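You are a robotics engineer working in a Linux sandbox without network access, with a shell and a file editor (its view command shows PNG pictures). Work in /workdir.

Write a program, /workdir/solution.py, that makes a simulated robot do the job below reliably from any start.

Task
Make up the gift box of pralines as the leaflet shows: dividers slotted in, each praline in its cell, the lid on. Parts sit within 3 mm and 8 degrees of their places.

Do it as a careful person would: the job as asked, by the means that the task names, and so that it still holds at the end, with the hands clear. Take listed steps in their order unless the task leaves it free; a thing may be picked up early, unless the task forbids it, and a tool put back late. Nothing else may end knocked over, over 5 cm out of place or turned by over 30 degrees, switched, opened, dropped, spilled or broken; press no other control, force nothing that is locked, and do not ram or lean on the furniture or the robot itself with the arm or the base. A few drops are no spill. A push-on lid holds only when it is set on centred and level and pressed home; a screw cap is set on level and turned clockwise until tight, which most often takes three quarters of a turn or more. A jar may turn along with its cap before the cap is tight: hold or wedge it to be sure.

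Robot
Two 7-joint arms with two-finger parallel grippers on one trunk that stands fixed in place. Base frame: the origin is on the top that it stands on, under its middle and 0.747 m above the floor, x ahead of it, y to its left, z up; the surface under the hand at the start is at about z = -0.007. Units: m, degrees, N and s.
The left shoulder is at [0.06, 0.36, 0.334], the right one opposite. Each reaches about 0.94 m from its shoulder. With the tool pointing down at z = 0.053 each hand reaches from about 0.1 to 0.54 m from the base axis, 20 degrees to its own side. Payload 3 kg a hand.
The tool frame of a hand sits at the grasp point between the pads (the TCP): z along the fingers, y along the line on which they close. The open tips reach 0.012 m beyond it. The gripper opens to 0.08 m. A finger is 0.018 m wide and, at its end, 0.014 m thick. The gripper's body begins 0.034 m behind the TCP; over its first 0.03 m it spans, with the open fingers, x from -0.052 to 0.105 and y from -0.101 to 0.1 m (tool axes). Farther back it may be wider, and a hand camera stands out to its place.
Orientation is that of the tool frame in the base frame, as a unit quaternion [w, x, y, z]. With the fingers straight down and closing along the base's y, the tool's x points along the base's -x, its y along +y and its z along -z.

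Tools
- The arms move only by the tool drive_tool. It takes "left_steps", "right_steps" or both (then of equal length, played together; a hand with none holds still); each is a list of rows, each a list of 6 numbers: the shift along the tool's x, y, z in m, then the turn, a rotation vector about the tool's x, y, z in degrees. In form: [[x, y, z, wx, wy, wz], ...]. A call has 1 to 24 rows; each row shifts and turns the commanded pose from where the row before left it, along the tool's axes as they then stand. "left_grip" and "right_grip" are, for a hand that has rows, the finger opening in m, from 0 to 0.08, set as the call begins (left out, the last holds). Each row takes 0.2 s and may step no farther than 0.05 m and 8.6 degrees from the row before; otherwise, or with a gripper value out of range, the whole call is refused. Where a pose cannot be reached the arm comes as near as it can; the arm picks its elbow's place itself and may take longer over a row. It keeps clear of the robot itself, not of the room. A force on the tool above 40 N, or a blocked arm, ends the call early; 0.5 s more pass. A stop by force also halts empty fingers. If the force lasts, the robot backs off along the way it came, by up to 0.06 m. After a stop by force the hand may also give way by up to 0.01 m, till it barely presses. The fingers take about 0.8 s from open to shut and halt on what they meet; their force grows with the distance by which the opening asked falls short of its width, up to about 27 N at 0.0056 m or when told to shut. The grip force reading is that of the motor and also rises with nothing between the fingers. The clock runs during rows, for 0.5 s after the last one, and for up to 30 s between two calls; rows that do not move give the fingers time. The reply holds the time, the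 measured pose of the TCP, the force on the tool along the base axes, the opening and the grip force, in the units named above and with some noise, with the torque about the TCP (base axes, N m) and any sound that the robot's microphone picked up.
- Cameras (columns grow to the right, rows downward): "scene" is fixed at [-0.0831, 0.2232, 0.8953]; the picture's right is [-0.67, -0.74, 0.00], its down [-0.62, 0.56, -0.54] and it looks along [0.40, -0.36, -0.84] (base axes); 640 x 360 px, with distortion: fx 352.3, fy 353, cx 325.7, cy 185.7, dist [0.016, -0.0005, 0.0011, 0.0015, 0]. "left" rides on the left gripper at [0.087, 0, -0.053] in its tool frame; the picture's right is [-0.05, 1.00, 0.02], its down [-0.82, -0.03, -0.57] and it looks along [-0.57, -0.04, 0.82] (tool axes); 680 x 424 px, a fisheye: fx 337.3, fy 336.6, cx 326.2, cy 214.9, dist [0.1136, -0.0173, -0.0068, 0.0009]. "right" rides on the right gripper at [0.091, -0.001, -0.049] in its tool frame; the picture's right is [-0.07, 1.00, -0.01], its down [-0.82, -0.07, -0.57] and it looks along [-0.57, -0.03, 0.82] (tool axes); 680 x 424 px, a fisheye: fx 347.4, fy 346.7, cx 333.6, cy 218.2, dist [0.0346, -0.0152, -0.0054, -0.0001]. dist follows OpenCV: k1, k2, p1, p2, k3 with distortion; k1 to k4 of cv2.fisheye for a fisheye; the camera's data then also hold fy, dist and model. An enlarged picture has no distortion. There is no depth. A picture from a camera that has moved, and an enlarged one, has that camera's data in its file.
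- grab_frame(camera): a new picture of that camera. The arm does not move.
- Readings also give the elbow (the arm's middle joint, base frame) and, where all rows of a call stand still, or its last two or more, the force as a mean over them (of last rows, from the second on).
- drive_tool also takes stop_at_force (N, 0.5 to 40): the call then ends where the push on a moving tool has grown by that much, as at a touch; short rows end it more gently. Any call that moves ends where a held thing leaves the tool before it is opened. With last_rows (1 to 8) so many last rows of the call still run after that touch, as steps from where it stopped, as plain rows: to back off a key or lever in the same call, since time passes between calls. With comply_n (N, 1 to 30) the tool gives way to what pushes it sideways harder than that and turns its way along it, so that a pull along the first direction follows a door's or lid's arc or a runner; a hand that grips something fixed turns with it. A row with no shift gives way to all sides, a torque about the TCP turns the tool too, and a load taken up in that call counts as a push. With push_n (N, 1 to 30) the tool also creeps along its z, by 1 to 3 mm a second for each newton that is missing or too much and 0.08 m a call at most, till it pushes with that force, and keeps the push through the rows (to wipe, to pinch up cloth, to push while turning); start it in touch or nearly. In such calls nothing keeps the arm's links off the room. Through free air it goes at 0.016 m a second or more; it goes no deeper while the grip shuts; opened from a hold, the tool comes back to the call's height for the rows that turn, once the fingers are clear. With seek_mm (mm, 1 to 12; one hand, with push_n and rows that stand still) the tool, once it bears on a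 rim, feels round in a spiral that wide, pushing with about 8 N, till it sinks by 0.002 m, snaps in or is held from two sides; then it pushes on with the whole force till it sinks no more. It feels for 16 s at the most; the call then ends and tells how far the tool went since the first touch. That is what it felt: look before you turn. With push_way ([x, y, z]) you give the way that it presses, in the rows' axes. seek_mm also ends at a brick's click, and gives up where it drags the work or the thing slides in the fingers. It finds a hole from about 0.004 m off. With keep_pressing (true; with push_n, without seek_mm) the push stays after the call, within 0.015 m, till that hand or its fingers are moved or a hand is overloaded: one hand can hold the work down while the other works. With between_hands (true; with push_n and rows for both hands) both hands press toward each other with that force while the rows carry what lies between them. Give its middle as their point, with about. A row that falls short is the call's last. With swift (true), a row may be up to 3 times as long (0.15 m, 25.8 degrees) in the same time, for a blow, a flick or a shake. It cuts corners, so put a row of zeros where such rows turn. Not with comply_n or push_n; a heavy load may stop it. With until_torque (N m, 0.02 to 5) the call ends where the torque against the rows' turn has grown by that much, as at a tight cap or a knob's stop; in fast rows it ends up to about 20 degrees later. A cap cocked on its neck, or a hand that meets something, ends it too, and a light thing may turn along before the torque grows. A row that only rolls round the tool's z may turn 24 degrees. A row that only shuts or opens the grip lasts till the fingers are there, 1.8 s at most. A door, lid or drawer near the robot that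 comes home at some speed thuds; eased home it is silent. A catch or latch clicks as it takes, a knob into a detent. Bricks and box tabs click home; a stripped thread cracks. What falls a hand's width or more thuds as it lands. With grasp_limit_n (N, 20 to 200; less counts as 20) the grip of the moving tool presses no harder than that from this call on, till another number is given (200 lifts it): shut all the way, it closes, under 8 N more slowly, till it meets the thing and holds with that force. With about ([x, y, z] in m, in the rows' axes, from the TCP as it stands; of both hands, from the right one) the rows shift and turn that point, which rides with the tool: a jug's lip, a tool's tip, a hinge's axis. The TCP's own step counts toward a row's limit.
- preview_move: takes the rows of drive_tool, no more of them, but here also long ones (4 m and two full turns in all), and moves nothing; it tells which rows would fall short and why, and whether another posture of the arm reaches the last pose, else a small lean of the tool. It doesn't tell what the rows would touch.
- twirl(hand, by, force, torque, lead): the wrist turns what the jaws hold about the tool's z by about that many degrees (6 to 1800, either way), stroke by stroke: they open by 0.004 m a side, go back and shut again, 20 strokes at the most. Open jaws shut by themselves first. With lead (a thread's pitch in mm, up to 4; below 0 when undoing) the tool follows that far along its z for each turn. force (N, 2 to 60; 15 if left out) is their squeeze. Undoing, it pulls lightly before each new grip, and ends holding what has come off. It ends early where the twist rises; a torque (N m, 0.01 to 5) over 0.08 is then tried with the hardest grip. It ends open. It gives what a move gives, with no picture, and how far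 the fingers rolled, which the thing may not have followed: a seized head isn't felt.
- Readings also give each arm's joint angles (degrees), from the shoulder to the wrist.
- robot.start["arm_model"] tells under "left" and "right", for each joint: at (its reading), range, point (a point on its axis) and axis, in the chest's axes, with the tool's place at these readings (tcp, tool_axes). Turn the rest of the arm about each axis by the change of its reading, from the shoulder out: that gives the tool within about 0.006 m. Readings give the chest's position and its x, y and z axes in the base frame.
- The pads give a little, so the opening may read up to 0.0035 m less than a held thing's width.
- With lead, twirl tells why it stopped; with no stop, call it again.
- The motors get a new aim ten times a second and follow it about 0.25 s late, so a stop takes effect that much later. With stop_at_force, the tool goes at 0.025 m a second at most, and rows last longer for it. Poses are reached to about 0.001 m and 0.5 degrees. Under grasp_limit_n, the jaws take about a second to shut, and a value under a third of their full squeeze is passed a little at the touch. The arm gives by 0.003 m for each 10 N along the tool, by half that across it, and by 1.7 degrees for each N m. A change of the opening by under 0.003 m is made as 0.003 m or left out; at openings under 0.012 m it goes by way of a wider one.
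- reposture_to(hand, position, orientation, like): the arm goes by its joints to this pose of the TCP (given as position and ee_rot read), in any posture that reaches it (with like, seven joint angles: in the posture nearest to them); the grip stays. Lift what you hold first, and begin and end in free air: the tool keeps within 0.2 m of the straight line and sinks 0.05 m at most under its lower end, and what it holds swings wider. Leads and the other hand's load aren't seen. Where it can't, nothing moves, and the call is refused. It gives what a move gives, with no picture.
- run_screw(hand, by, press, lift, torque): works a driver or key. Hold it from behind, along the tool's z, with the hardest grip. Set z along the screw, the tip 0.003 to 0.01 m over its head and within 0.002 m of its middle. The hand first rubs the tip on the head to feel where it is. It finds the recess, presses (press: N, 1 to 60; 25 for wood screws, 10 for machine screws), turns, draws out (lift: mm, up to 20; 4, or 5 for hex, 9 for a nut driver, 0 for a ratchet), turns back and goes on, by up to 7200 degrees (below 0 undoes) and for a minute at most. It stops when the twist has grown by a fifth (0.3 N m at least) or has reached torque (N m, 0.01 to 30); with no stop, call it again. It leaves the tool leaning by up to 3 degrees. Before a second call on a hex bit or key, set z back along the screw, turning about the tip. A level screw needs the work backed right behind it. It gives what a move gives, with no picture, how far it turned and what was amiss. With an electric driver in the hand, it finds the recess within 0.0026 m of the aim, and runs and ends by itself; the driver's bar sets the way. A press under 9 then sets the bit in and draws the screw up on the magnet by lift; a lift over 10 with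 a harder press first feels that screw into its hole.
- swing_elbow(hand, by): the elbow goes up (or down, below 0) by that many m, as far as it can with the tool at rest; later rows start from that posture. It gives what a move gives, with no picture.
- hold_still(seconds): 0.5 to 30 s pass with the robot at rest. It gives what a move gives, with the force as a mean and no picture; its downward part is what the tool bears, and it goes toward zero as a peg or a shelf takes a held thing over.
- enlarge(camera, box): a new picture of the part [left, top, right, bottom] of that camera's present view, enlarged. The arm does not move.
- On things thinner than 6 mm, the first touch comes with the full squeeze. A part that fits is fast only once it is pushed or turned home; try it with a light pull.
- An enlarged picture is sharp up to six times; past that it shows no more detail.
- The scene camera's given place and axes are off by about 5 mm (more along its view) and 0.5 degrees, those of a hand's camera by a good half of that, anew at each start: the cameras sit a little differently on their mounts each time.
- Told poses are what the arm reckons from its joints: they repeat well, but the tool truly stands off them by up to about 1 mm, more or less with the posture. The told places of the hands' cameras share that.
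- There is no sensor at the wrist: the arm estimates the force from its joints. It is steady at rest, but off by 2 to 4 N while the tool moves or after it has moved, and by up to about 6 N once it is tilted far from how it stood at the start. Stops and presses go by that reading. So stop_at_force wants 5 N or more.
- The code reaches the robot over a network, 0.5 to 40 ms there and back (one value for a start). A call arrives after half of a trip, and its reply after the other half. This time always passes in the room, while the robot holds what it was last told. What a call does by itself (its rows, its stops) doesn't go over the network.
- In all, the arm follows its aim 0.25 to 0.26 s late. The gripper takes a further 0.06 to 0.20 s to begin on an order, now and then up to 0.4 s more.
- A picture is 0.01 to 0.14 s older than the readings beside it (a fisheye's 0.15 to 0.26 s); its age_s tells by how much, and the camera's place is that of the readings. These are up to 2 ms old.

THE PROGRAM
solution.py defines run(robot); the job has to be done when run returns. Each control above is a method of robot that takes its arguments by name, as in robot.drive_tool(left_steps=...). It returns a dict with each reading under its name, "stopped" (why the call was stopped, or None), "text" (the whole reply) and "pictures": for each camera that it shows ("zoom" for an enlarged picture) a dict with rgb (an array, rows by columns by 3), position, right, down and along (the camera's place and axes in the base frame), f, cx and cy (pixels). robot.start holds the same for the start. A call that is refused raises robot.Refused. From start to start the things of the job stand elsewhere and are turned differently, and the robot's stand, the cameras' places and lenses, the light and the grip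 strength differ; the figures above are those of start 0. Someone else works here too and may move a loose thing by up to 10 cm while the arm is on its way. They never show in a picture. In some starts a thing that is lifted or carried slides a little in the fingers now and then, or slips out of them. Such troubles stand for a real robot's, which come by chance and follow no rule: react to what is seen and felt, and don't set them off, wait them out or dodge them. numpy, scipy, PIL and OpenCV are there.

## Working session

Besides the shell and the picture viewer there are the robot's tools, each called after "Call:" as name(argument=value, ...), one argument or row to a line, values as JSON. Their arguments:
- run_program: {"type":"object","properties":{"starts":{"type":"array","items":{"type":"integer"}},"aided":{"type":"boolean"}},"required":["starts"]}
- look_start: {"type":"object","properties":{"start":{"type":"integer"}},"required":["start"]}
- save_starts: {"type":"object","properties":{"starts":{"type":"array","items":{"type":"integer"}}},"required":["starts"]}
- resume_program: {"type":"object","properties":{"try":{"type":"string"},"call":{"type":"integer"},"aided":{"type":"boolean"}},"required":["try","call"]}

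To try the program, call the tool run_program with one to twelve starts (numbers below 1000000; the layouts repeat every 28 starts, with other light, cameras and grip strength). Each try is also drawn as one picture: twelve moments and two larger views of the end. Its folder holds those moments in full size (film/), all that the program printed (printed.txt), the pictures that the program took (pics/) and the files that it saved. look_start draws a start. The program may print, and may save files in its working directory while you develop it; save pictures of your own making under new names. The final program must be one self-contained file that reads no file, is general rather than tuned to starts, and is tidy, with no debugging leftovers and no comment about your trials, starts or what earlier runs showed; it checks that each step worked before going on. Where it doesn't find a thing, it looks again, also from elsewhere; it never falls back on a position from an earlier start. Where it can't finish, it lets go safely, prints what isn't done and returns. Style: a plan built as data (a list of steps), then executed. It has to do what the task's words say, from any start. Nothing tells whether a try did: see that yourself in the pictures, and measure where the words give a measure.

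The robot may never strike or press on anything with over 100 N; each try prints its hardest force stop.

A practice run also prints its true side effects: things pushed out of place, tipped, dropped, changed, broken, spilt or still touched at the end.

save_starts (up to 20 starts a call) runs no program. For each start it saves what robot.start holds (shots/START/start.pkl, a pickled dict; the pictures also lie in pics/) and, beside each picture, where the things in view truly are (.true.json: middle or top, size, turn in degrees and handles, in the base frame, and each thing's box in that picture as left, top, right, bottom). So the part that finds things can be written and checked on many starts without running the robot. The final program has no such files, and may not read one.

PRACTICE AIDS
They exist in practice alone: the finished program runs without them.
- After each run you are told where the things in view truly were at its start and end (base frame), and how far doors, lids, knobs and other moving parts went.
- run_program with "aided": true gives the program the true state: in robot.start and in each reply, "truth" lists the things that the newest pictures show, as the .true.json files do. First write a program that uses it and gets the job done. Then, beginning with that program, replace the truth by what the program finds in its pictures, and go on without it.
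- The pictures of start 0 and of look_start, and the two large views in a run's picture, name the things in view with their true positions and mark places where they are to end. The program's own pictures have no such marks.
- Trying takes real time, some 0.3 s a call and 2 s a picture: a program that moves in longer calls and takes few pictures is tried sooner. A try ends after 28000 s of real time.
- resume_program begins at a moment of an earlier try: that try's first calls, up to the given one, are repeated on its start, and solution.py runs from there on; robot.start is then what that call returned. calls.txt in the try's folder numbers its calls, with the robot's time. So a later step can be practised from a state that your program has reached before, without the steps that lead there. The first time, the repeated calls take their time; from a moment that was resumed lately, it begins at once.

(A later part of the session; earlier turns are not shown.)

```bash
cd /workdir; cat src/e_find.py src/f_arm.py src/g_hand.py src/h_plan.py
```

```text
# ---------------------------------------------------------------- finding things anew

def best_of(fits):
    return max(fits, key=lambda fit: fit.score * np.sqrt(fit.share), default=Fit(None, 1.0, 0.0, 0.0, None, None))


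def is_good(fit, score):
    return fit.score > score and fit.share > 0.6


def find_flat(shot, stencil, shape, height, table, scale, around, span, full_turn=False):
    """The best fit of a level thing anywhere within span of a place."""
    guesses = []
    for _, x, y, yaw in search(shot, stencil, table + height, around, span, range(0, 360 if full_turn else 180, 4)):
        guess = flat(x, y, table, yaw)
        if len(guesses) < 3 and all(np.any(np.greater(apart(guess, other), (0.02, 15))) for other in guesses):
            guesses.append(guess)
    return best_of(track(shot, shape, guess, scale, [0.004, 0.004, 0.004, 0.3, 0.3, 2, 0.02]) for guess in guesses)


def find_leaflet(shot, table):
    fits = [track(shot, leaflet_shape, flat(x, y, table, -90), 1.05, [0.05, 0.04, 0, 0, 0, 12, 0.04])
            for x in (0.46, 0.58) for y in np.arange(-0.5, 0.3, 0.1)]
    fits = sorted(fits, key=lambda fit: -fit.score * fit.share)[:4]
    return best_of(track(shot, leaflet_shape, fit.pose, fit.scale, [0.015, 0.015, 0.003, 0.3, 0.3, 4, 0.07]) for fit in fits)


def round_spots(shot, z, around, span):
    """Places on a level plane that have edges all round at a praline's radius."""
    points, tones, seen = shot.plan(np.subtract(around[:2], span), np.add(around[:2], span), z, 2 * MM)
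    slopes = [cv2.Sobel(tones, -1, *axis) for axis in ((1, 0), (0, 1))]
    merit = np.zeros(seen.shape)
    for a in np.radians(np.arange(0, 360, 22.5)):
        step = length(np.cos(a) * slopes[0] + np.sin(a) * slopes[1])
        edge = cv2.dilate(seen * step ** 2 / (step ** 2 + 0.5), np.ones((3, 3)))
        merit += np.roll(edge, np.rint([-6.5 * np.sin(a), -6.5 * np.cos(a)]).astype(int), (0, 1)) / 16
    merit = cv2.GaussianBlur(merit, (0, 0), 1)
    peaks = (merit == cv2.dilate(merit, np.ones((15, 15)))) & (merit > 0.5) & seen
    return points[peaks][np.argsort(-merit[peaks])][:30]


def flavour_of(shot, fit):
    """The flavour whose colours are nearest to a praline's, and how far off they are."""
    fingers = np.array([[8.85 * MM, side * (shot.opening / 2 + y * MM), z * MM]
                        for side in (1, -1) for y, z in ((12, -4), (12, 0), (12, 4), (14, -9), (18, -14))])
    white, shoulder, top = (np.median(shot.sample(shot.pixels(points)), 0) for points in (
        carry(shot.tool, fingers), carry(fit.pose, fit.scale * rings((6.5, 23.3), (9, 22), (11, 20.2))),
        carry(fit.pose, fit.scale * rings((0.7, 25.4), (1.6, 25.4)))))
    misses = {}
    for flavour, tones in FLAVOURS.items():
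        spread = [0.22, 0.06, 0.1, 0.15, 0.08, 0.1] + np.abs(tones) * [0, 0.2, 0.25, 0.1, 0.1, 0.2]
        spread[3:] += 0 if tones[3] else 0.5
        misses[flavour] = length((np.r_[shoulder - white, top - shoulder] - tones) / spread)
    return min(misses.items(), key=lambda item: item[1])


def find_pralines(shot, floor, scale, around, span):
    """Standing pralines as (sureness, flavour, pose)."""
    found = []
    for x, y, _ in round_spots(shot, floor + 12 * MM, around, span):
        fit = best_of(track(shot, praline_shape(topping), flat(x, y, floor), scale, [0.003, 0.003, 0.001, 0, 0, 0, 0.01])
                      for topping in (ANY, None))
        flavour, miss = flavour_of(shot, fit)
        if fit.score - 0.07 * miss > 0.45 and fit.share > 0.7:
            found.append((fit.score - 0.07 * miss, flavour, fit.pose))
    return found


# ---------------------------------------------------------------- the arms' postures and paths

SHOULDER = np.array([0.06, -0.36, 0.334])
UPPER, CRANK, FORE, WRIST, TOOL = 0.316, 0.0825, 0.384, 0.088, 0.207
LIMITS = np.array([[-164, 164], [-99, 99], [-164, 164], [6, 174], [-164, 164], [-33, 179], [-209, 119]], float)
MIRROR = {"right": np.array([1.0, 1, 1]), "left": np.array([1.0, -1, 1])}

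# Balls (x, y, z, radius in mm) that cover each link of the right arm, and the robot's fixed parts.
LINK_BALLS = [np.array(balls) * MM for balls in (
    [(0, -80, 0, 60), (0, -30, 0, 60), (0, -40, -60, 60), (0, 0, -120, 60), (0, 0, -170, 60)],
    [(0, 30, 0, 60), (0, 80, 0, 60), (0, 40, 60, 60), (0, 0, 120, 60), (0, 0, 170, 60)],
    [(-82, 0, -100, 60), (-50, 30, -40, 55), (0, 60, 0, 55), (0, 20, 0, 55)],
    [(-80, 0, 95, 60), (0, -20, 0, 55), (0, -60, 0, 55), (-50, -30, 40, 55)],
    [(0, 0, -220, 60), (0, 50, -180, 50), (0, 80, -130, 35), (0, 90, -70, 35), (0, 70, 0, 85)],
    [(0, 0, 0, 50), (-85, 0, 10, 48), (-85, 0, -40, 68)],
    [(0, 0, -135, 47), (0, -70, -120, 25), (90, 0, -56, 20), (55, 0, -75, 15), (-40, 0, -70, 20),
     *((0, y, z, 29) for y in (-75, -40, 0, 40, 75) for z in (-85, -62))])]
FIXED_BALLS = np.array([*((x, y, z, r) for x, z, r in ((55, 40, 76), (60, 100, 63), (-20, 50, 85)) for y in (360, -360)),
                        (0, 0, 30, 50), (45, 0, 90, 30),
                        *((-11 * k - 8, 0, 120 + 50 * k, 30) for k in range(12))]) * MM
NO_BALLS = np.zeros((0, 4))


def links(side, q):
    """Frames (origin, axes) of the turret, upper arm, elbow, forearm, wrist and tool."""
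    q = np.asarray(q, float)
    r1 = spin(2, q[..., 0])
    r2 = r1 @ spin(1, q[..., 1])
    r3 = r2 @ spin(2, q[..., 2])
    r4 = r3 @ spin(1, q[..., 3])
    r5 = r4 @ spin(2, q[..., 4])
    r6 = r5 @ spin(1, q[..., 5])
    r7 = r6 @ spin(2, q[..., 6])
    shoulder = np.broadcast_to(SHOULDER, r1.shape[:-1])
    elbow = shoulder + r3 @ [CRANK, 0, UPPER]
    wrist = elbow + r4 @ [-CRANK, 0, FORE]
    tcp = wrist + r6 @ [-WRIST, 0, TOOL]
    m = MIRROR[side]
    return [(p * m, r * np.outer(m, m)) for p, r in
            ((shoulder, r1), (shoulder, r2), (elbow, r3), (elbow, r4), (wrist, r5), (wrist, r6), (tcp, r7))]


def postures(side, p, r, last):
    """Joint angles [branch, len(last), 7] that give the pose with the given last joints; nan where none."""
    m = MIRROR[side]
    p, r = p * m, r * np.outer(m, m)
    r6 = r @ spin(2, -last)
    reach = p - r6 @ [-WRIST, 0, TOOL] - SHOULDER
    a, b = np.hypot(UPPER, CRANK), np.hypot(FORE, CRANK)
    found = []
    with np.errstate(invalid="ignore"):
        q4 = np.degrees(np.arccos((dot(reach, reach) - a * a - b * b) / (2 * a * b))
                        + np.arctan2(CRANK, UPPER) + np.arctan2(CRANK, FORE))
        in4 = spin(1, -q4) @ [CRANK, 0, UPPER] + [-CRANK, 0, FORE]
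        in6 = np.einsum("...ji,...j->...i", r6, reach)
        for sign in (1, -1):
            q6 = np.degrees(sign * np.arccos(in4[..., 2] / np.hypot(in6[..., 0], in6[..., 2]))
                            - np.arctan2(in6[..., 0], in6[..., 2]))
            in5 = np.einsum("...ij,...j->...i", spin(1, q6), in6)
            q5 = np.degrees(np.arctan2(0, in4[..., 0]) - np.arctan2(in5[..., 1], in5[..., 0]))
            r3 = r6 @ spin(1, -q6) @ spin(2, -q5) @ spin(1, -q4)
            for s in (1, -1):
                q1 = np.degrees(np.arctan2(s * r3[..., 1, 2], s * r3[..., 0, 2]))
                q2 = s * np.degrees(np.arccos(np.clip(r3[..., 2, 2], -1, 1)))
                q3 = np.degrees(np.arctan2(s * r3[..., 2, 1], -s * r3[..., 2, 0]))
                found.append(np.stack([q1, q2, q3, q4, (q5 + 180) % 360 - 180, (q6 + 107) % 360 - 107, last + 0 * q4], -1))
    return np.array(found)


def tool_pose(side, q):
    return frame(*links(side, q)[-1])


def jacobian(side, q):
    """Shift (m) and turn (rad) of the tool for a radian of each joint."""
    frames = links(side, q)
    columns = []
    for (origin, axes), k in zip(frames, (2, 1, 2, 1, 2, 1, 2)):
        axis = axes[..., k] * (MIRROR[side][1] if k == 2 else 1)
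        columns.append(np.concatenate([np.cross(axis, frames[-1][0] - origin), axis], -1))
    return np.stack(columns, -1)


def risen(side, q, height):
    """The postures that the least turning of the joints gives as the tool goes straight up."""
    for _ in range(5):
        q = q + np.degrees(np.linalg.pinv(jacobian(side, q))[..., 2] * height / 5)
    return q


def slack_of(q):
    return np.minimum(q - LIMITS[:, 0], LIMITS[:, 1] - q)


def balls_of(side, q, load=NO_BALLS):
    groups = [*LINK_BALLS[:-1], np.vstack([LINK_BALLS[-1], load * [*MIRROR[side], 1]])]
    middles = [origin[..., None, :] + (group[:, :3] * MIRROR[side]) @ np.swapaxes(axes, -1, -2)
               for (origin, axes), group in zip(links(side, q), groups)]
    return np.concatenate(middles, -2), np.vstack(groups)[:, 3]


class Room:
    """What one arm has to keep clear of: the robot, the table and the blocks (pose, [low, high]) on it."""

    def __init__(self, side, other_posture, table, blocks, balked=()):
        self.side, self.table, self.balked = side, table, balked
        middles, radii = balls_of("left" if side == "right" else "right", other_posture)
        self.balls = np.vstack([np.column_stack([middles, radii]), FIXED_BALLS])
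        self.blocks = [(inverse(pose @ frame(body.mean(0))), np.ptp(body, axis=0) / 2) for pose, body in blocks]

    def gaps(self, q, load=NO_BALLS):
        """The free space round each ball of the arm and its load; that toward the robot itself counts half."""
        middles, radii = balls_of(self.side, q, load)
        moving, hand = middles[..., 10:, :], middles[..., 22:, :]
        robot = (length(moving[..., None, :] - self.balls[:, :3]) - self.balls[:, 3]).min(-1)
        own = (length(hand[..., None, :] - middles[..., None, :10, :]) - radii[:10]).min(-1)
        robot[..., 12:] = np.minimum(robot[..., 12:], own)
        things = moving[..., 2] - self.table
        for back, half in self.blocks:
            beyond = np.abs(carry(back, moving)) - half
            things = np.minimum(things, length(np.maximum(beyond, 0)) + np.minimum(beyond.max(-1), 0))
        return np.minimum(things - radii[10:], (robot - radii[10:]) / 2)

    def stances(self, pose, rise):
        """Postures with the tool so far over a pose that can go straight down to it, and their awkwardness."""
        q = postures(self.side, pose[:3, 3], pose[:3, :3], np.arange(-200.0, 112, 4)).reshape(-1, 7)
        q = q[(slack_of(np.nan_to_num(q, nan=999)) > 4).all(1)]
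        ends = np.stack([q, risen(self.side, q, rise)])
        slack, gap = slack_of(ends).min(0), self.gaps(ends).min((0, 2))
        agility = np.linalg.svd(jacobian(self.side, ends) * np.repeat([1, 0.3], 3)[:, None], compute_uv=False)[..., -1].min(0)
        cost = (3 * (np.maximum(1 - slack / [30, 25, 30, 12, 30, 20, 25], 0) ** 2).sum(1)
                + 6 * np.maximum(1 - gap / 0.03, 0) ** 2 + 6 * np.maximum(1 - agility / 0.08, 0) ** 2
                + sum(12 * np.exp(-(length(ends[1] - posture) / 45) ** 2) for posture in self.balked))
        fine = (slack.min(1) > 3) & (gap > 0.004) & (agility > 0.025)
        return ends[1, fine], cost[fine]

    def path(self, start, goal, load, attempt):
        """Postures from start to goal that keep the tool's height and lean and stay clear; None if none is found."""
        count = int(np.clip(np.abs(goal - start).max() / 10 + 4 + 2 * attempt, 4, 30))
        share = np.linspace(0, 1, count + 1)[:, None]
        way = start + share * (goal - start)
        way += np.sin(np.pi * share) * np.random.default_rng(attempt).normal(size=7) * 8 * attempt
        ends = np.array([np.r_[tool_pose(self.side, q)[2]] for q in (start, goal)])
        arch = np.sqrt(np.abs(np.sin(np.pi * share))) * [0, 0, 0, max(0.08 * attempt - ends[:, 3].mean(), 0)]
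        wanted = (ends[0] + share * (ends[1] - ends[0]) + arch)[1:-1, None]
        given = self.gaps(way[[0, -1]], load).min(0)
        margin = np.minimum(given, 0.035)

        def faults(q):
            place, axes = links(self.side, q)[-1]
            bearing = (np.concatenate([axes[..., 2, :], place[..., 2:]], -1) - wanted) * [20, 20, 20, 150]
            return np.concatenate([bearing, 900 * np.maximum(margin - self.gaps(q, load), 0),
                                   2.5 * np.maximum(8 - slack_of(q), 0)], -1)

        inner = count - 1
        springs = np.kron(2 * np.eye(inner) - np.eye(inner, k=1) - np.eye(inner, k=-1), np.eye(7))
        for _ in range(40):
            tried = faults(way[1:-1, None] + 0.05 * np.eye(8, 7, -1))
            rates = (tried[:, 1:] - tried[:, :1]) / 0.05
            stiffness = springs + block_diag(*(rates @ np.swapaxes(rates, 1, 2) + 0.3 * np.eye(7)))
            pull = np.diff(way, 2, axis=0) - dot(rates, tried[:, :1])
            step = np.linalg.solve(stiffness, pull.ravel()).reshape(-1, 7)
            way[1:-1] += 0.7 * step * min(1, 12 / np.abs(step).max(initial=1e-9))
            if np.abs(step).max() < 0.3:
                break
        dense = np.vstack([way[:-1] + k * np.diff(way, axis=0) for k in (0.25, 0.5, 0.75, 1)])
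        clear = (self.gaps(dense, load) > np.minimum(given - 0.004, 0.008)).all() and slack_of(way[1:]).min() > 2
        return way if clear else None


def corners_on(way):
    """The few postures of a path between which it is nearly straight."""
    first = 0
    for last in range(2, len(way)):
        stretch = way[first:last + 1]
        if np.ptp(stretch, axis=0).max() > 40 or np.abs(stretch - np.linspace(way[first], way[last], len(stretch))).max() > 1:
            first = last - 1
            yield way[first]
    yield way[-1]


# ---------------------------------------------------------------- driving a hand

class Setback(Exception):
    """Something did not go as planned; the step is taken up again."""


class Hand:
    def __init__(self, robot, side):
        self.robot, self.side = robot, side
        self.held = self.in_hand = None
        self.balked = []
        self.note(robot.start)
        self.told_mount = self.mount = inverse(self.pose) @ told_camera(self.picture())

    def note(self, reply):
        w, x, y, z = reply[f"{self.side}_ee_rot"]
        self.pose = frame(reply[f"{self.side}_position"], Rotation.from_quat([x, y, z, w]).as_matrix())
        self.posture = np.array(reply[f"{self.side}_joint angles"], float)
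        self.opening, self.squeeze = reply[f"{self.side}_opening"], reply[f"{self.side}_finger_force"]
        self.stopped = reply["stopped"]

    def drive(self, rows, grip=None, **options):
        if grip is not None:
            options[f"{self.side}_grip"] = float(np.clip(grip, 0, 0.08))
        self.note(self.robot.drive_tool(**{f"{self.side}_steps": np.asarray(rows, float).tolist()}, **options))

    def grip(self, opening, **options):
        self.drive(np.zeros((1, 6)), opening, **options)

    def pause(self):
        self.note(self.robot.hold_still(seconds=0.5))

    def pinch(self, width):
        """Close on something soft in small steps, as fast fingers would overshoot, until it is held lightly."""
        asked = self.opening
        for goal in width - np.array([2.7, 3.6, 4.5]) * MM:
            for k in range(max(round((asked - goal) / (3.5 * MM)), 2))[::-1]:
                asked = goal + k * 3.5 * MM
                self.grip(asked, grasp_limit_n=20)
            self.pause()
            if self.squeeze > 2.5:
                return

    def is_holding(self):
        return self.opening > 1.5 * MM and self.squeeze > 1.5

    def move(self, goal, pace=0.02, **options):
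        """Go straight to a pose, at most pace metres a row; with stop_at_force, a touch may end it."""
        step = step_of(inverse(self.pose) @ goal)
        count = int(np.clip(np.ceil(max(length(step[:3]) / pace, length(step[3:]) / 6)), 1, 23))
        poses = [nudge(step * min(k, count) / count) for k in range(count + 2)]
        self.drive([step_of(inverse(a) @ b) for a, b in zip(poses, poses[1:])], **options)
        if self.stopped:
            if "stop_at_force" not in options:
                raise Setback(self.stopped)
        elif np.any(np.greater(apart(self.pose, goal), (0.004, 2.5))):
            self.balked.append(self.posture)
            raise Setback(f"the {self.side} hand did not get to its place")

    def align(self, goal, within, **options):
        """Go to a pose and make up for what the arm falls short."""
        for _ in range(5):
            self.move(goal, **options)
            miss = self.pose[:3, 3] - goal[:3, 3]
            if self.stopped or max(length(miss * [1, 1, 0.5]), 0.002 * apart(self.pose, goal)[1]) < within:
                return

    def travel(self, goal, room):
        """Go by the joints to a posture."""
        for attempt in range(6):
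            way = room.path(self.posture, goal, self.load(), attempt)
            try:
                for q in [] if way is None else corners_on(way):
                    pose = tool_pose(self.side, q)
                    x, y, z, w = Rotation.from_matrix(pose[:3, :3]).as_quat().tolist()
                    self.note(self.robot.reposture_to(hand=self.side, position=pose[:3, 3].tolist(),
                                                      orientation=[w, x, y, z], like=q.tolist()))
                    if self.stopped:
                        raise Setback(self.stopped)
            except self.robot.Refused:
                continue
            if way is not None:
                return
        self.balked.append(goal)
        raise Setback(f"no way was found for the {self.side} arm")

    def load(self):
        """Balls that cover the fingers and what they hold, in the tool's frame."""
        balls = [(0, side * (self.opening / 2 + y), z, radius)
                 for side in (1, -1) for y, z, radius in ((0.007, 0.002, 0.011), (0.022, -0.02, 0.016))]
        if self.held is not None:
            radius = self.held.body[1, 2] / 2
            spans = [np.linspace(-half, half, 1 + int(half / 0.018)) for half in np.maximum(self.held.body[1, :2] - radius, 0)]
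            balls += [(*carry(self.in_hand, (x, y, radius)), radius) for x, y in itertools.product(*spans)]
        return np.array(balls)

    def picture(self, window=None):
        if window is None:
            return self.robot.grab_frame(camera=self.side)["pictures"][self.side]
        return self.robot.enlarge(camera=self.side, box=window)["pictures"]["zoom"]

    def look(self, window=None):
        picture = self.picture(window)
        return Shot(picture, told_camera(picture) @ inverse(self.told_mount), self.mount, self.opening)

    def look_closer(self, shot, points, margin=12):
        """An enlarged picture of the part of the present view that shows the points."""
        pixels = shot.pixels(points)
        middle, half = (pixels.max(0) + pixels.min(0)) / 2, np.ptp(pixels, axis=0) / 2 + margin
        size = np.array(shot.tones.shape[1::-1])
        low = np.clip(middle - half, 0, size - 40)
        return self.look([int(v) for v in (*low, *np.clip(middle + half, low + 40, size))])

    def calibrate(self):
        """Find where the camera truly sits from where it sees the finger pads."""
        pads = pads_shape(self.opening)
        shot = self.look_closer(self.look(), carry(self.pose, pads(None)[:, :3]), 45)
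        shot.screens = []
        fit = best_of(track(shot, pads, shot.tool, 1.0, [slack, slack, slack, 0.3, 0.3, 0.3, 0]) for slack in (0.003, 0.004, 0.006))
        if fit.score > 0.7:
            self.mount = inverse(fit.pose) @ shot.camera


# ---------------------------------------------------------------- the plan

# holds: (place along the part, height of the finger tips) in mm; turns, seat_turns: the turns of the
# hand at which the part is taken and set down; gape, width: the opening before the grip and in it.
Kind = namedtuple("Kind", "body shape holds turns seat_turns gape width")
KINDS = {
    "long divider": Kind(LONG, divider_shape(LONG), [(0, 4), (20, 4), (-20, 4)], (0, 180), (0, 180), 0.02, 0.003),
    "short divider": Kind(SHORT, divider_shape(SHORT), [(20, 4), (-20, 4), (25, 5), (-25, 5)], (0, 180), (0, 180), 0.02, 0.003),
    "lid": Kind(LID, lid_shape, [(0, 36)], (90, 270), (0, 180), 0.045, 0.023),
    **{flavour: Kind(PRALINE, praline_shape(np.sign(tones[3]) * BRIGHT if tones[3] else None), [(0, 13.8)],
                     range(0, 360, 20), (45, 135, 225, 315), 0.0335, 0.0249) for flavour, tones in FLAVOURS.items()}}

# The leaflet's view from above, and the order in which it has the pralines put in.
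FROM_ABOVE = (("orange", "milk", "pistachio", "cherry", "white", "dark"),
              ("dark", "white", "cherry", "pistachio", "milk", "orange"))
FILLING_ORDER = ("white", "dark", "pistachio", "cherry", "orange", "milk")

Step = namedtuple("Step", "name seat")


def make_plan():
    """The steps in the leaflet's order; a seat is (x, y, z, yaw) in the box's frame."""
    return [Step("long divider", (0, 0, FLOOR, 0)),
            *(Step("short divider", (k * CELL, 0, FLOOR, 90)) for k in range(-2, 3)),
            *(Step(flavour, ((row.index(flavour) - 2.5) * CELL, (0.5 - k) * CELL, FLOOR, 0))
              for flavour in FILLING_ORDER for k, row in enumerate(FROM_ABOVE)),
            Step("lid", (0, 0, FLANGE[1, 2], 0))]
```

```bash
cd /workdir; cat src/i_job.py; cat mk.sh; cat dev/log.py dev/hook.py
```

```text
# ---------------------------------------------------------------- keeping track of the work

HIGH, RISE = 0.38, 0.045
REST = np.array([-35.0, -25, 0, 140, 0, 65, -35])
LEANS = (0, 12, -10, 22, -18, 32, 42)
AHEAD, LEFT, RIGHT = (0.35, 0.08), (0.38, 0.36), (0.3, -0.25)
LOOKOUTS = (AHEAD, LEFT, RIGHT, (0.55, 0.2), (0.45, -0.4), (0.3, 0.55), (0.25, -0.5), (0.55, -0.1))


class Part:
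    def __init__(self, name, pose, scale):
        self.name, self.kind, self.pose, self.body = name, KINDS[name], pose, KINDS[name].body * scale


def level(pose):
    return flat(*pose[:3, 3], yaw_of(pose))


class Bench:
    """The two hands, and where the things were last seen."""

    def __init__(self, robot):
        self.hands = [Hand(robot, side) for side in ("left", "right")]
        self.hand = self.hands[0]
        self.table, self.scale = 0.0, 1.0
        self.box = self.rack = self.leaflet = None
        self.tray = RIGHT
        self.loose, self.racked, self.done = [], dict.fromkeys(range(len(RACK_SEATS))), []

    def sized(self, pose):
        return frame(pose[:3, 3] * self.scale, pose[:3, :3])

    def seat(self, step):
        return self.sized(flat(*step.seat))

    def other(self, hand):
        return self.hands[hand is self.hands[0]]

    def room(self, hand):
        blocks = [(part.pose, body) for part in self.loose for body in [part.body] + [BOW * self.scale] * (part.name == "lid")]
        if self.box is not None:
            blocks.append((self.box, block(131, 51, 0, 30) * self.scale))
            blocks += [(self.box @ self.seat(step), body * self.scale) for step in self.done if step.name == "lid" for body in (LID, BOW)]
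        if self.leaflet is not None:
            blocks.append((self.leaflet.pose @ LEAFLET_FACE, LEAFLET * self.leaflet.scale * [1.02, 1.02, 35]))
        return Room(hand.side, self.other(hand).posture if hand is self.hand else REST, self.table, blocks, hand.balked)

    def take_up(self, hand):
        """Work with this hand from now on; the other one goes out of the way."""
        if hand is not self.hand:
            self.hand.travel(REST, self.room(self.hand))
            self.hand = hand

    def handiest(self, hand, poses, rise):
        """The awkwardness, the posture and the number of the pose that a hand gets over most easily."""
        room, best = self.room(hand), (np.inf, None, None)
        for k, pose in enumerate(poses):
            q, cost = room.stances(pose, rise)
            cost = cost + length(q - hand.posture) / 100
            if cost.min(initial=np.inf) < best[0]:
                best = cost.min(), q[cost.argmin()], k
        return best

    def go_over(self, poses, rise):
        _, posture, k = self.handiest(self.hand, poses, rise)
        if posture is None:
            raise Setback(f"the {self.hand.side} hand does not reach the place")
        self.hand.travel(posture, self.room(self.hand))
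        return k

    def view(self, place, distance):
        """A picture of a place from nearly straight above it, taken by an empty hand."""
        cameras = [flat(*place[:2], self.table, yaw) @ DOWN @ turned(1, lean) @ turned(2, 90) @ frame((0, 0.15 * distance, -distance))
                   for yaw in range(-90, 91, 30) for lean in (-3, -15)]
        options = [(*self.handiest(hand, [camera @ inverse(hand.mount) for camera in cameras], 0), hand)
                   for hand in self.hands if hand.held is None]
        _, posture, _, hand = min(options, key=lambda option: option[0] + (option[3] is not self.hand))
        if posture is None:
            raise Setback("no camera gets over the place")
        self.take_up(hand)
        hand.travel(posture, self.room(hand))
        hand.grip(0.08)
        if hand.mount is hand.told_mount:
            hand.calibrate()
        shot = hand.look()
        if self.leaflet is not None:
            shot.screens.append((self.leaflet.pose @ LEAFLET_FACE, [LEAFLET * self.leaflet.scale]))
        return shot

    def views(self, *places):
        """Pictures from high up, first of the given places, then all over the table."""
        for place in dict.fromkeys([*(tuple(place[:2]) for place in places), *LOOKOUTS]):
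            try:
                yield self.view(place, 0.45), place
            except Setback as setback:
                print(f"a view was left out: {setback}")

    def on_table(self, fit):
        return flat(*fit.pose[:2, 3], self.table, yaw_of(fit.pose))

    def survey(self):
        for hand in self.hands:
            hand.move(raised(hand.pose, max(HIGH - hand.pose[2, 3], 0)))
        self.take_up(self.other(self.hand))
        fits = []
        for shot, _ in itertools.islice(self.views((0.45, -0.2), (0.45, 0.1)), 4):
            fits.append(find_leaflet(shot, self.table - 0.005))
            if is_good(fits[-1], 0.52):
                break
        self.leaflet = best_of(fits)
        self.find_box()
        self.find_dividers()
        self.find_lid()
        self.find_pralines()

    def find_box(self):
        """Find the box; the first time, two views of it also give the things' scale and the table's height."""
        for shot, place in self.views(AHEAD if self.box is None else self.box[:2, 3]):
            fit = find_flat(shot, BOX_STENCIL, box_outline, 0.012, self.table, self.scale, place, 0.25)
            if not is_good(fit, 0.35):
                continue
            heights = []
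            for distance in (0.45, 0.22)[self.box is not None:]:
                shot = self.view(fit.pose[:2, 3], distance)
                shot = self.hand.look_closer(shot, carry(fit.pose, corners_of(FLANGE) * fit.scale))
                fit = track(shot, box_shape, level(fit.pose), fit.scale, [0.004, 0.004, 0.01, 0.4, 0.4, 1, 0])
                heights.append((shot.eye[2], (shot.eye[2] - fit.pose[2, 3]) / fit.scale))
            if not is_good(fit, 0.45):
                continue
            if self.box is None:
                self.scale, self.table = np.polyfit(*np.transpose(heights)[::-1], 1)
            about_face = self.box is not None and self.box[:3, 0] @ fit.pose[:3, 0] < 0
            self.box = self.on_table(fit) @ turned(2, 180 * about_face)
            return
        raise Setback("the box was not found")

    def find_dividers(self):
        seats = list(self.racked)
        for shot, place in self.views(LEFT if self.rack is None else self.rack[:2, 3]):
            fit = find_flat(shot, rack_stencil(seats), rack_shape(seats), 0.014, self.table, self.scale, place, 0.3, True)
            if is_good(fit, 0.42):
                self.loose = [part for part in self.loose if "divider" not in part.name]
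                self.rack = self.on_table(fit)
                self.racked = {k: Part("short divider" if k else "long divider", self.rack @ self.sized(RACK_SEATS[k]), self.scale) for k in seats}
                self.loose += self.racked.values()
                return
        raise Setback("the dividers were not found")

    def find_lid(self):
        for shot, place in self.views(*[part.pose[:2, 3] for part in self.loose if part.name == "lid"], LEFT):
            fit = find_flat(shot, LID_STENCIL, lid_shape, 0.03, self.table, self.scale, place, 0.33)
            if is_good(fit, 0.7):
                self.loose = [part for part in self.loose if part.name != "lid"] + [Part("lid", self.on_table(fit), self.scale)]
                return
        raise Setback("the lid was not found")

    def find_pralines(self):
        wanted = {flavour: 2 - [step.name for step in self.done].count(flavour) for flavour in FLAVOURS}
        found = []
        for shot, place in self.views(self.tray, np.add(self.tray, (0.08, -0.08))):
            shot.screens.append((self.box, [block(127, 47, 0, 31) * self.scale]))
            found += find_pralines(shot, self.table + TRAY_FLOOR, self.scale, place, 0.33)
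            pralines = []
            for _, flavour, pose in sorted(found, key=lambda entry: -entry[0]):
                if ([part.name for part in pralines].count(flavour) < wanted[flavour]
                        and all(apart(pose, part.pose)[0] > 0.018 for part in pralines)):
                    pralines.append(Part(flavour, pose, self.scale))
            self.loose = [part for part in self.loose if part.name not in FLAVOURS] + pralines
            if len(pralines) == sum(wanted.values()):
                self.tray = np.median([part.pose[:2, 3] for part in pralines], 0)
                return


# ---------------------------------------------------------------- carrying the plan out

class Job(Bench):
    def hold(self, along, tips, lean):
        """The tool's pose in the frame of a part that it holds across its length."""
        tool = DOWN @ turned(1, lean) @ frame((0, 0, -6 * MM))
        lowest = carry(tool, np.array([[5, 0, 12.4], [9, 0, 9.5], [-5, 0, 12.4], [-9, 0, 9.5]]) * MM)[:, 2].min()
        return frame((along * MM * self.scale, 0, tips * MM * self.scale - lowest)) @ tool

    def finger_room(self, part, tool, others):
        """How far the open fingers stay from the pralines round a part."""
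        middles = [pose[:3, 3] + [0, 0, 0.02] for pose in others if apart(pose, part.pose)[0] > 0.015]
        local = np.abs(carry(inverse(tool), np.reshape(middles, (-1, 3))))
        beyond = np.abs(local[:, :2] - [0, part.kind.gape * self.scale / 2 + 0.007]) - [0.009, 0.007]
        return length(np.maximum(beyond, 0)).min(initial=1) - 0.013 * self.scale

    def choose(self, step):
        """The handiest way to do a step: the part, the hand, its pose in the part's frame and its posture."""
        kind, seat = KINDS[step.name], self.box @ self.seat(step)
        pralines = [part.pose for part in self.loose if part.name in FLAVOURS]
        options = sorted(((abs(lean) / 12 + 0.4 * k + 0.5 * (hand is not self.hand), hand, self.hold(*hold, lean))
                          for hand in self.hands for lean in LEANS for k, hold in enumerate(kind.holds)), key=lambda option: option[0])
        least, best = np.inf, None
        for penalty, hand, hold in options:
            if penalty + 1.5 > least:
                break
            room = self.room(hand)
            ends, end_cost = map(np.concatenate, zip(*(room.stances(seat @ turned(2, kind.turns[0] + turn) @ hold, RISE) for turn in kind.seat_turns)))
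            if penalty + end_cost.min(initial=np.inf) + 1.5 >= least:
                continue
            for part, turn in itertools.product([part for part in self.loose if part.name == step.name], kind.turns):
                grasp = turned(2, turn) @ hold
                crowding = max(0.007 - self.finger_room(part, part.pose @ grasp, pralines), 0) / 0.002
                q, cost = room.stances(part.pose @ grasp, RISE)
                cost += penalty + crowding ** 2 + length(q - hand.posture) / 250 + (end_cost + length(q[:, None] - ends) / 120).min(1)
                if cost.min(initial=np.inf) < least:
                    least, best = cost.min(), (part, hand, grasp, q[cost.argmin()])
        if best is None:
            raise Setback(f"no hand reaches both a {step.name} and its place")
        return best

    def see_part(self, shot, part):
        """Bring a loose part's pose up to date; False if it is not where it was."""
        if part in self.racked.values():
            fit = track(shot, rack_shape(list(self.racked)), self.rack, self.scale, [0.003, 0.003, 0.001, 0.3, 0.3, 1, 0])
            if fit.score < 0.45:
                return False
            self.rack = level(fit.pose)
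            for k, divider in self.racked.items():
                divider.pose = level(fit.pose @ self.sized(RACK_SEATS[k]))
            return True
        fit = track(shot, part.kind.shape, part.pose, self.scale, [0.003, 0.003, 0.0007, 0.3, 0.3, 0 if part.name in FLAVOURS else 1, 0])
        if fit.score < 0.5 or part.name in FLAVOURS and flavour_of(shot, fit)[0] != part.name:
            return False
        part.pose = level(fit.pose)
        return True

    def see_held(self, shot):
        hand = self.hand
        fit = track(shot, hand.held.kind.shape, shot.tool @ hand.in_hand, self.scale, [0.001, 0.001, 0.0005, 0.5, 0.5, 0 if hand.held.name in FLAVOURS else 0.5, 0])
        if fit.score > 0.4:
            hand.in_hand = inverse(shot.tool) @ fit.pose

    def contents(self, box):
        return [(box @ self.seat(step), [KINDS[step.name].body * self.scale]) for step in self.done]

    def see_box(self, shot, screen):
        fit = track(shot, box_shape, self.box, self.scale, [0.002, 0.002, 0.001, 0.3, 0.3, 1, 0], [*self.contents(self.box), screen])
        if fit.score < 0.45:
            raise Setback("the box is not where it was")
        self.box = level(fit.pose)
        return fit.pose

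    def pick(self, step):
        part, hand, grasp, posture = self.choose(step)
        self.take_up(hand)
        hand.grip(part.kind.gape * self.scale)
        hand.travel(posture, self.room(hand))
        for rise in (RISE, 0.02):
            hand.move(raised(part.pose @ grasp, rise))
            if not self.see_part(hand.look(), part):
                raise Setback(f"the {part.name} is not where it was")
        hand.align(part.pose @ grasp, 0.7 * MM, pace=0.005, stop_at_force=7)
        if apart(hand.pose, part.pose @ grasp)[0] > 0.003:
            raise Setback(f"the fingers met something over the {part.name}")
        before = hand.pose
        if part.name in FLAVOURS:
            hand.pinch(part.kind.width * self.scale)
            part.pose = flat(*part.pose[:3, 3], yaw_of(before))
        else:
            hand.grip(0, grasp_limit_n=200)
        if not hand.is_holding() or abs(hand.opening - part.kind.width) > 0.001 + 0.2 * part.kind.width:
            raise Setback(f"the fingers missed the {part.name}")
        self.loose.remove(part)
        self.racked = {k: divider for k, divider in self.racked.items() if divider is not part}
        hand.held, hand.in_hand = part, inverse(before) @ part.pose
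        hand.move(raised(hand.pose, RISE), 0.01)
        self.see_held(hand.look())

    def place(self, step):
        hand, part = self.hand, self.hand.held
        seats = [self.seat(step) @ turned(2, turn) for turn in part.kind.seat_turns]
        seat = seats[self.go_over([self.box @ seat @ inverse(hand.in_hand) for seat in seats], RISE)]
        box = self.box
        clear = (RIM - FLOOR) * self.scale + 0.003
        for rise in (RISE, clear + 0.003):
            hand.move(raised(box @ seat @ inverse(hand.in_hand), rise), 0.01)
            shot = hand.look()
            self.see_held(shot)
            box = self.see_box(shot, (shot.tool @ hand.in_hand, [part.body]))
        goal = box @ seat @ inverse(hand.in_hand)
        hand.align(raised(goal, clear), 0.7 * MM if step.name in FLAVOURS else 0.3 * MM)
        hand.move(raised(goal, 0 if step.name in FLAVOURS else -0.001), 0.003, stop_at_force=7)
        if not hand.is_holding():
            raise Setback(f"the {part.name} slipped out")
        if hand.pose[2, 3] - goal[2, 3] > 0.004:
            raise Setback(f"the {part.name} did not go down into its place")
        hand.grip(hand.opening + 0.01)
        hand.held = None
        hand.move(raised(hand.pose, RISE), 0.01)
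        self.verify(step, seat)
        self.done.append(step)

    def verify(self, step, seat):
        shot, kind = self.hand.look(), KINDS[step.name]
        box = self.box if step.name == "lid" else self.see_box(shot, (self.box @ seat, [kind.body * self.scale]))
        track(shot, kind.shape, box @ seat, self.scale, [0.001, 0.001, 0.001, 0.5, 0.5, 0.5, 0], self.contents(box) + [(box, BOX_SIDES * self.scale)] * (step.name != "lid"))

    def recover(self, step):
        """Get the hand clear and look anew at what a step needs."""
        hand = self.hand
        hand.pause()
        if hand.held is not None and not hand.is_holding():
            hand.held = None
            raise RuntimeError("dropped")
        if hand.held is None:
            hand.grip(hand.opening + 0.008)
        hand.move(raised(hand.pose, RISE), 0.01)
        self.find_box()
        if hand.held is None:
            (self.find_pralines if step.name in FLAVOURS else self.find_lid if step.name == "lid" else self.find_dividers)()

    def carry_out(self, step):
        for attempt in range(4):
            try:
                if attempt:
                    self.recover(step)
                holders = [hand for hand in self.hands if hand.held is not None]
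                if holders:
                    self.take_up(holders[0])
                else:
                    self.pick(step)
                return self.place(step)
            except Setback as setback:
                print(f"{step.name}: {setback}")
        raise Setback("gave up")


def run(robot):
    job = Job(robot)
    job.survey()
    for step in make_plan():
        job.carry_out(step)
cd /workdir; cat src/*.py > solution.py; if [ "$1" != final ]; then cat dev/log.py dev/hook.py >> solution.py; fi; python -m pyflakes solution.py 2>/dev/null; python -c "import ast;ast.parse(open('solution.py').read())"
import pickle
class Logged:
    def __init__(s,robot):
        s._r=robot; s.start=robot.start; s.Refused=robot.Refused; s.log=[]; s._n=0
        s._add('start',{},robot.start)
    def _add(s,name,kw,r):
        r=dict(r); r['pictures']={c:{k:v for k,v in p.items() if k!='rgb'} for c,p in r.get('pictures',{}).items()}
        with open('log.pkl','ab') as f: pickle.dump((s._n,name,kw,r),f)
        s._n+=1
    def __getattr__(s,name):
        def call(**kw):
            try: r=getattr(s._r,name)(**kw)
            except s.Refused as e:
                s._add(name,kw,{'refused':str(e)}); raise
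            s._add(name,kw,r); return r
        return call


# ======== dev hooks
import pickle, time, traceback
_DBG=open('dbg.txt','w')
_print=print
def dbg(*a): _print(*a,file=_DBG,flush=True)
def _ps(f): return 'p %s yaw %.2f tilt %s s %.4f score %.2f share %.2f doubt %s'%((f.pose[:3,3]*1000).round(1),yaw_of(f.pose),np.degrees(f.pose[:2,2]).round(2),f.scale,f.score,f.share,(f.doubt*[1e3,1e3,1e3,1,1,1,100]).round(2)[:6])
np.set_printoptions(suppress=True,linewidth=200,precision=4)
_track,_run,_L=track,run,[None]
def track(shot,shape,pose,scale,slack,screens=()):
    import sys
    f=_track(shot,shape,pose,scale,slack,screens); fr=sys._getframe(1)
    while fr.f_code.co_name in ('<genexpr>','<listcomp>','best_of'): fr=fr.f_back
    who=fr.f_code.co_name
    if not who.startswith('find_') or who=='find_box':
        dbg('   #%d'%(_L[0]._n-1),who,_ps(f))
        with open('fits.pkl','ab') as o: pickle.dump((_L[0]._n-1,who,pose,scale,slack,tuple(f),shot.camera,shot.tool,shot.opening),o)
    return f
def _wrap(cls,name):
    old=getattr(cls,name)
    def new(self,*a,**k):
        dbg('#%d %s %s'%(_L[0]._n,name,' '.join(x.name for x in a if isinstance(x,(Step,Part)))),'cpu %.0f'%time.process_time())
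        try: r=old(self,*a,**k)
        except Setback as e:
            dbg('!! #%d %s: %s'%(_L[0]._n-1,name,e)); raise
        if name=='survey': dbg('scale %.4f table %.4f'%(self.scale,self.table),'leaflet',_ps(self.leaflet),[p.name[:2] for p in self.loose])
        if name=='choose': dbg('   ',r[1].side,r[0].pose[:3,3],'lean %.0f'%np.degrees(np.arcsin(r[2][2,0])),r[3].round())
        return r
    setattr(cls,name,new)
for _n in ('survey','pick','place','choose','recover','find_box','find_dividers','find_lid','find_pralines','stand_up','search_for','regrip','hand_over'):
    if hasattr(Job,_n): _wrap(Job,_n)
def run(robot):
    _L[0]=robot=Logged(robot)
    try: _run(robot)
    except Exception as e:
        _print('END:',repr(e)[:80]); dbg(traceback.format_exc())
        for c in ('left','right','scene'): robot.grab_frame(camera=c)
        robot.hold_still(seconds=2)
        for c in ('left','right','scene'): robot.grab_frame(camera=c)
    dbg('END cpu %.0f'%time.process_time())
def print(*a): dbg('PRINT #%d'%(_L[0]._n-1),*a)
_is_good=is_good
def is_good(fit,score):
    import sys
    dbg('   #%d'%(_L[0]._n-1),'good?',sys._getframe(1).f_code.co_name,_ps(fit)[:90] if fit.pose is not None else None); return _is_good(fit,score)
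```

View /workdir/start0/pics/000_scene.png

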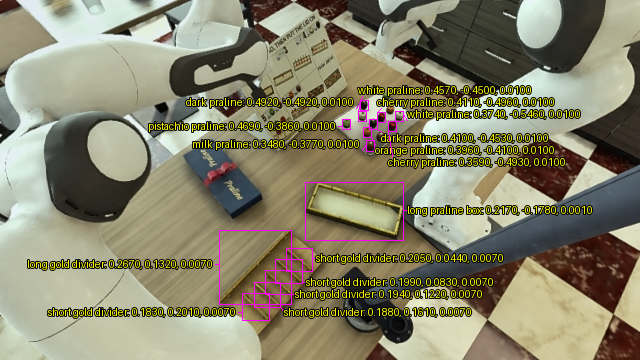

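```bash
cd /workdir; ls runs | tail -12; ls runs/017_start27 | head; cat dev/ov.py; cat dev/calls.py; cat dev/rel.py; cat dev/replay.py; cat dev/lib.py; cat dev/pics.py
```

```text
012_start27
013_start27
014_start27
015_start1
015_start2
015_start27
016_start1
016_start2
016_start27
017_start27
018_start27
019_start27
calls.txt
dbg.txt
film
film.png
fits.pkl
log.pkl
pics
printed.txt
solution.py
"""ov.py run cols width x0 y0 x1 y1 calls... : crops with the logged fits drawn -> v/a.png"""
from lib import *
def fits_of(run):
    F=[]
    with open(run+'/fits.pkl','rb') as f:
        while True:
            try: F.append(pickle.load(f))
            except EOFError: return F
def shot_of(B,e): p=B[max(k for k in B if k<=e[0])]; rgb(p); return Shot(p,e[7],inverse(e[7])@e[6],e[8])
def opened(name):
    run=glob.glob('runs/'+name+('*' if len(name)<4 else ''))[0]; L,P=load(run); return L,{p['n']:p for p in P.values()},fits_of(run)
def sheet(ims,cols):
    while len(ims)%cols: ims.append(ims[0]*0)
    cv2.imwrite('v/a.png',np.vstack([np.hstack(ims[i:i+cols]) for i in range(0,len(ims),cols)]))
def cut(s,fits,w,x0,y0,x1,y1,text=''):
    k=w/(x1-x0); im=overlay(s,fits,k,False)[int(y0*k):int(y0*k)+int((y1-y0)*k),int(x0*k):int(x0*k)+w]
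    return label(im[::-1,::-1].copy(),text)
if __name__=='__main__':
    L,B,F=opened(sys.argv[1]); cols,w,x0,y0,x1,y1=map(int,sys.argv[2:8])
    sheet([cut(shot_of(B,[e for e in F if e[0]==n][0]),[Fit(*e[5]) for e in F if e[0]==n],w,x0,y0,x1,y1,n) for n in map(int,sys.argv[8:])],cols)
"""calls.py run first last : short print of calls"""
from lib import *
run=glob.glob('runs/'+sys.argv[1]+'*')[0]; a,b=int(sys.argv[2]),int(sys.argv[3])
L,P=load(run)
for n,name,kw,r in L:
    if not a<=n<=b: continue
    if 'refused' in r: print(n,name,'REFUSED',r['refused'][:150]); continue
    if 'left_position' not in r: print(n,name,kw.get('camera')); continue
    s=kw.get('hand') or ('left' if 'left_steps' in kw else 'right')
    rows=np.array(kw.get(s+'_steps',np.zeros((0,6))))
    T=toolpose(r,s)
    print(n,name[:5],s[0],len(rows),(rows.sum(0)*[1e3,1e3,1e3,1,1,1]).round(1) if len(rows) else '',{k[-5:]:round(v,4) for k,v in kw.items() if isinstance(v,(int,float))},'->',(T[:3,3]*1e3).round(1),'F',np.round(r[s+'_force'],0),'o',r[s+'_opening'],(r['stopped'] or '')[:60], np.round(r[s+'_joint angles']) if len(sys.argv)>4 else '')
"""rel.py run : at each stop_at_force descent with a shut grip: true pose of the held thing in the box frame"""
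from lib import *
def rel(L):
    for n,name,kw,r in L:
        s='left' if 'left_steps' in kw else 'right'
        if 'stop_at_force' in kw and r.get(s+'_finger_force',0)>1.5 and 'truth' in r:
            T=toolpose(r,s); B=[t for t in r['truth'] if t['name'].endswith('box')]
            if not B: continue
            b=flat(*B[0]['centre'],B[0]['yaw']); t=max([t for t in r['truth'] if length(np.subtract(t['centre'],T[:3,3]))<.07 and t is not B[0]] or B,key=lambda t:t['centre'][2])
            yield n,s[0],t['name'][:5],(carry(inverse(b),t['centre'])*1e3).round().astype(int),t['yaw']-B[0]['yaw'],t['tilt'],'box',np.round(np.array(B[0]['centre'])*1e3).astype(int),B[0]['yaw'],B[0]['tilt'],'tcp',(T[:3,3]*1e3).round(1)
if __name__=='__main__':
    for e in rel(load(glob.glob('runs/'+sys.argv[1]+'*')[0])[0]): print(*e)
"""replay.py run : runs solution.py (with hooks) against the logged replies of a run, in /tmp/replay"""
import os; os.environ['OMP_NUM_THREADS']=os.environ['OPENBLAS_NUM_THREADS']='1'
import sys,glob,runpy,shutil
sys.path.insert(0,'/workdir/dev')
from off import load,rgb
class Diverged(BaseException): pass
class Replay:
    class Refused(Exception): pass
    def __init__(s,run): s.L,_=load(run); s.start=s.L[0][3]; s.k=0
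    def __getattr__(s,name):
        def call(**kw):
            s.k+=1
            if s.k>=len(s.L) or s.L[s.k][1]!=name: raise Diverged('call %d of %d: %s'%(s.k,len(s.L),name))
            r=s.L[s.k][3]
            if 'refused' in r: raise s.Refused(r['refused'])
            r=dict(r); r['pictures']={c:dict(p) for c,p in r['pictures'].items()}
            for p in r['pictures'].values(): rgb(p)
            return r
        return call
if __name__=='__main__':
    R=Replay(glob.glob('/workdir/runs/'+sys.argv[1])[0]); d='/tmp/replay'+sys.argv[2] if len(sys.argv)>2 else '/tmp/replay'
    shutil.rmtree(d,True); os.mkdir(d); os.chdir(d)
    try: runpy.run_path('/workdir/solution.py')['run'](R); print('replayed to the end')
    except Diverged as e: print('diverged at',e)
import os; os.environ['OMP_NUM_THREADS']=os.environ['OPENBLAS_NUM_THREADS']='1'
import sys,glob,os,pickle,time
sys.path.insert(0,'/workdir/dev')
from off import load, rgb
from mont import mont
for _f in sorted(glob.glob('/workdir/src/*.py')): exec(compile(open(_f).read(),_f,'exec'))
np.set_printoptions(suppress=True,linewidth=170,precision=4)
def toolpose(r,side):
    q=r[side+'_ee_rot']; return frame(r[side+'_position'],Rotation.from_quat([*q[1:],q[0]]).as_matrix())
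def shot(p,corr=np.eye(4)):
    rgb(p); s=p['cam']; t=toolpose(p['last'],s); return Shot(p,t,corr@inverse(t)@told_camera(p),p['last'][s+'_opening'])
def survey(i):
    L,P=load(glob.glob(f'/workdir/runs/00[678]_start{112+i}')[0]); return list({(t['name'],tuple(t['centre'])):t for e in L for t in e[3].get('truth',[])}.values()),[P[k] for k in sorted(P)]
def tonepic(t):
    return np.clip(np.exp(t@np.linalg.inv(TONES))-25,0,255).astype(np.uint8)[...,::-1].copy()
def label(im,s): cv2.putText(im,str(s),(4,14),0,0.45,(0,0,255),1); return im
def overlay(s,fits,k=2,rot=True):
    im=cv2.resize(np.clip(s.smooth,0,255).astype(np.uint8)[...,::-1],None,fx=k,fy=k,interpolation=cv2.INTER_CUBIC)
    for f in fits:
        if f.marks is None: continue
        uv=s.pixels(carry(f.pose,f.marks[0]*f.scale))
        for u,w in zip(uv,f.marks[3]): cv2.circle(im,tuple(((u+.5)*k*16-8).astype(int).tolist()),16,(0,255,0) if w>.5 else (255,0,255),-1,cv2.LINE_AA,4)
    return im[::-1,::-1].copy() if rot else im
def ps(f): return 'p %s yaw %.2f tilt %s s %.4f score %.2f doubt %s'%((f.pose[:3,3]*1000).round(1),yaw_of(f.pose),np.degrees(f.pose[:2,2]).round(2),f.scale,f.score,(f.doubt*[1e3,1e3,1e3,1,1,1,100]).round(2))
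if os.path.exists('/workdir/v/a.png'): os.remove('/workdir/v/a.png')
def fitdims(views,make,dims,fixed,rounds=3,mirror=(0,1),pw=1.0):
    """views: (shot,pose,scale,slack); dims name->mm, the name starts with its axis"""
    dims=dict(dims); free=[k for k in dims if k not in fixed]
    for it in range(rounds):
        sh=make(dims); fits=[track(s,sh,p,sc,sl) for s,p,sc,sl in views]
        n=len(free); H=np.eye(n)*pw; g=np.zeros(n)
        for (s,p,sc,sl),f in zip(views,fits):
            if f.marks is None: continue
            pts,uv,nr,w=f.marks
            def res(d,m):
                q=pts.copy()
                for k,x in zip(free,d):
                    a='xyz'.index(k[0])
                    for sg in ((1,-1) if a in mirror else (1,)): q[np.abs(pts[:,a]*1000-sg*dims[k])<1e-6,a]+=sg*x*MM
                return dot(s.pixels(carry(f.pose@nudge(m*np.array(sl)),q*f.scale*(1+m[6]*sl[6])))-uv,nr)
            r=res(np.zeros(n),np.zeros(7))
            A=np.stack([(res(.01*e,np.zeros(7))-r)*100 for e in np.eye(n)],1); B=np.stack([(res(np.zeros(n),.01*e)-r)*100 for e in np.eye(7)],1)
            Wb=B*w[:,None]; Wa=A*w[:,None]; K=np.linalg.inv(B.T@Wb+np.eye(7))
            H+=A.T@Wa-Wa.T@B@K@Wb.T@A; g+=Wa.T@r-Wa.T@B@K@Wb.T@r
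        d=-np.linalg.solve(H,g)
        for k,x in zip(free,d): dims[k]+=x
    sd=np.sqrt(np.diag(np.linalg.inv(H)))
    print(' '.join('%s=%.2f(%.2f)'%(k,dims[k],e) for k,e in zip(free,sd)),'score',np.round([f.score for f in fits],2))
    return dims,fits
def back(s,uv,z,pose=np.eye(4)):
    r=least_squares(lambda p: s.pixels(np.r_[p,z])-uv, s.eye[:2]+s.camera[:2,2]*.1); return carry(inverse(pose),np.r_[r.x,z])
"""pics.py run cols width x0 y0 x1 y1 calls... : crops of the pictures of these calls -> v/a.png"""
from lib import *
run=glob.glob('runs/'+sys.argv[1]+'*')[0]; cols,w,x0,y0,x1,y1=map(int,sys.argv[2:8])
L,P=load(run); B={p['n']:p for p in P.values()}
ims=[]
for n in map(int,sys.argv[8:]):
    p=B[max(k for k in B if k<=n)] if n>=0 else B[sorted(B)[n]]
    im=rgb(p)[...,::-1]
    if p['cam']!='scene': im=im[y0:y1,x0:x1][::-1,::-1]
    ims.append(label(cv2.resize(im,(w,w*(y1-y0)//(x1-x0)),interpolation=cv2.INTER_AREA if w<x1-x0 else cv2.INTER_CUBIC),p['n']))
while len(ims)%cols: ims.append(ims[0]*0)
cv2.imwrite('v/a.png',np.vstack([np.hstack(ims[i:i+cols]) for i in range(0,len(ims),cols)]))
```

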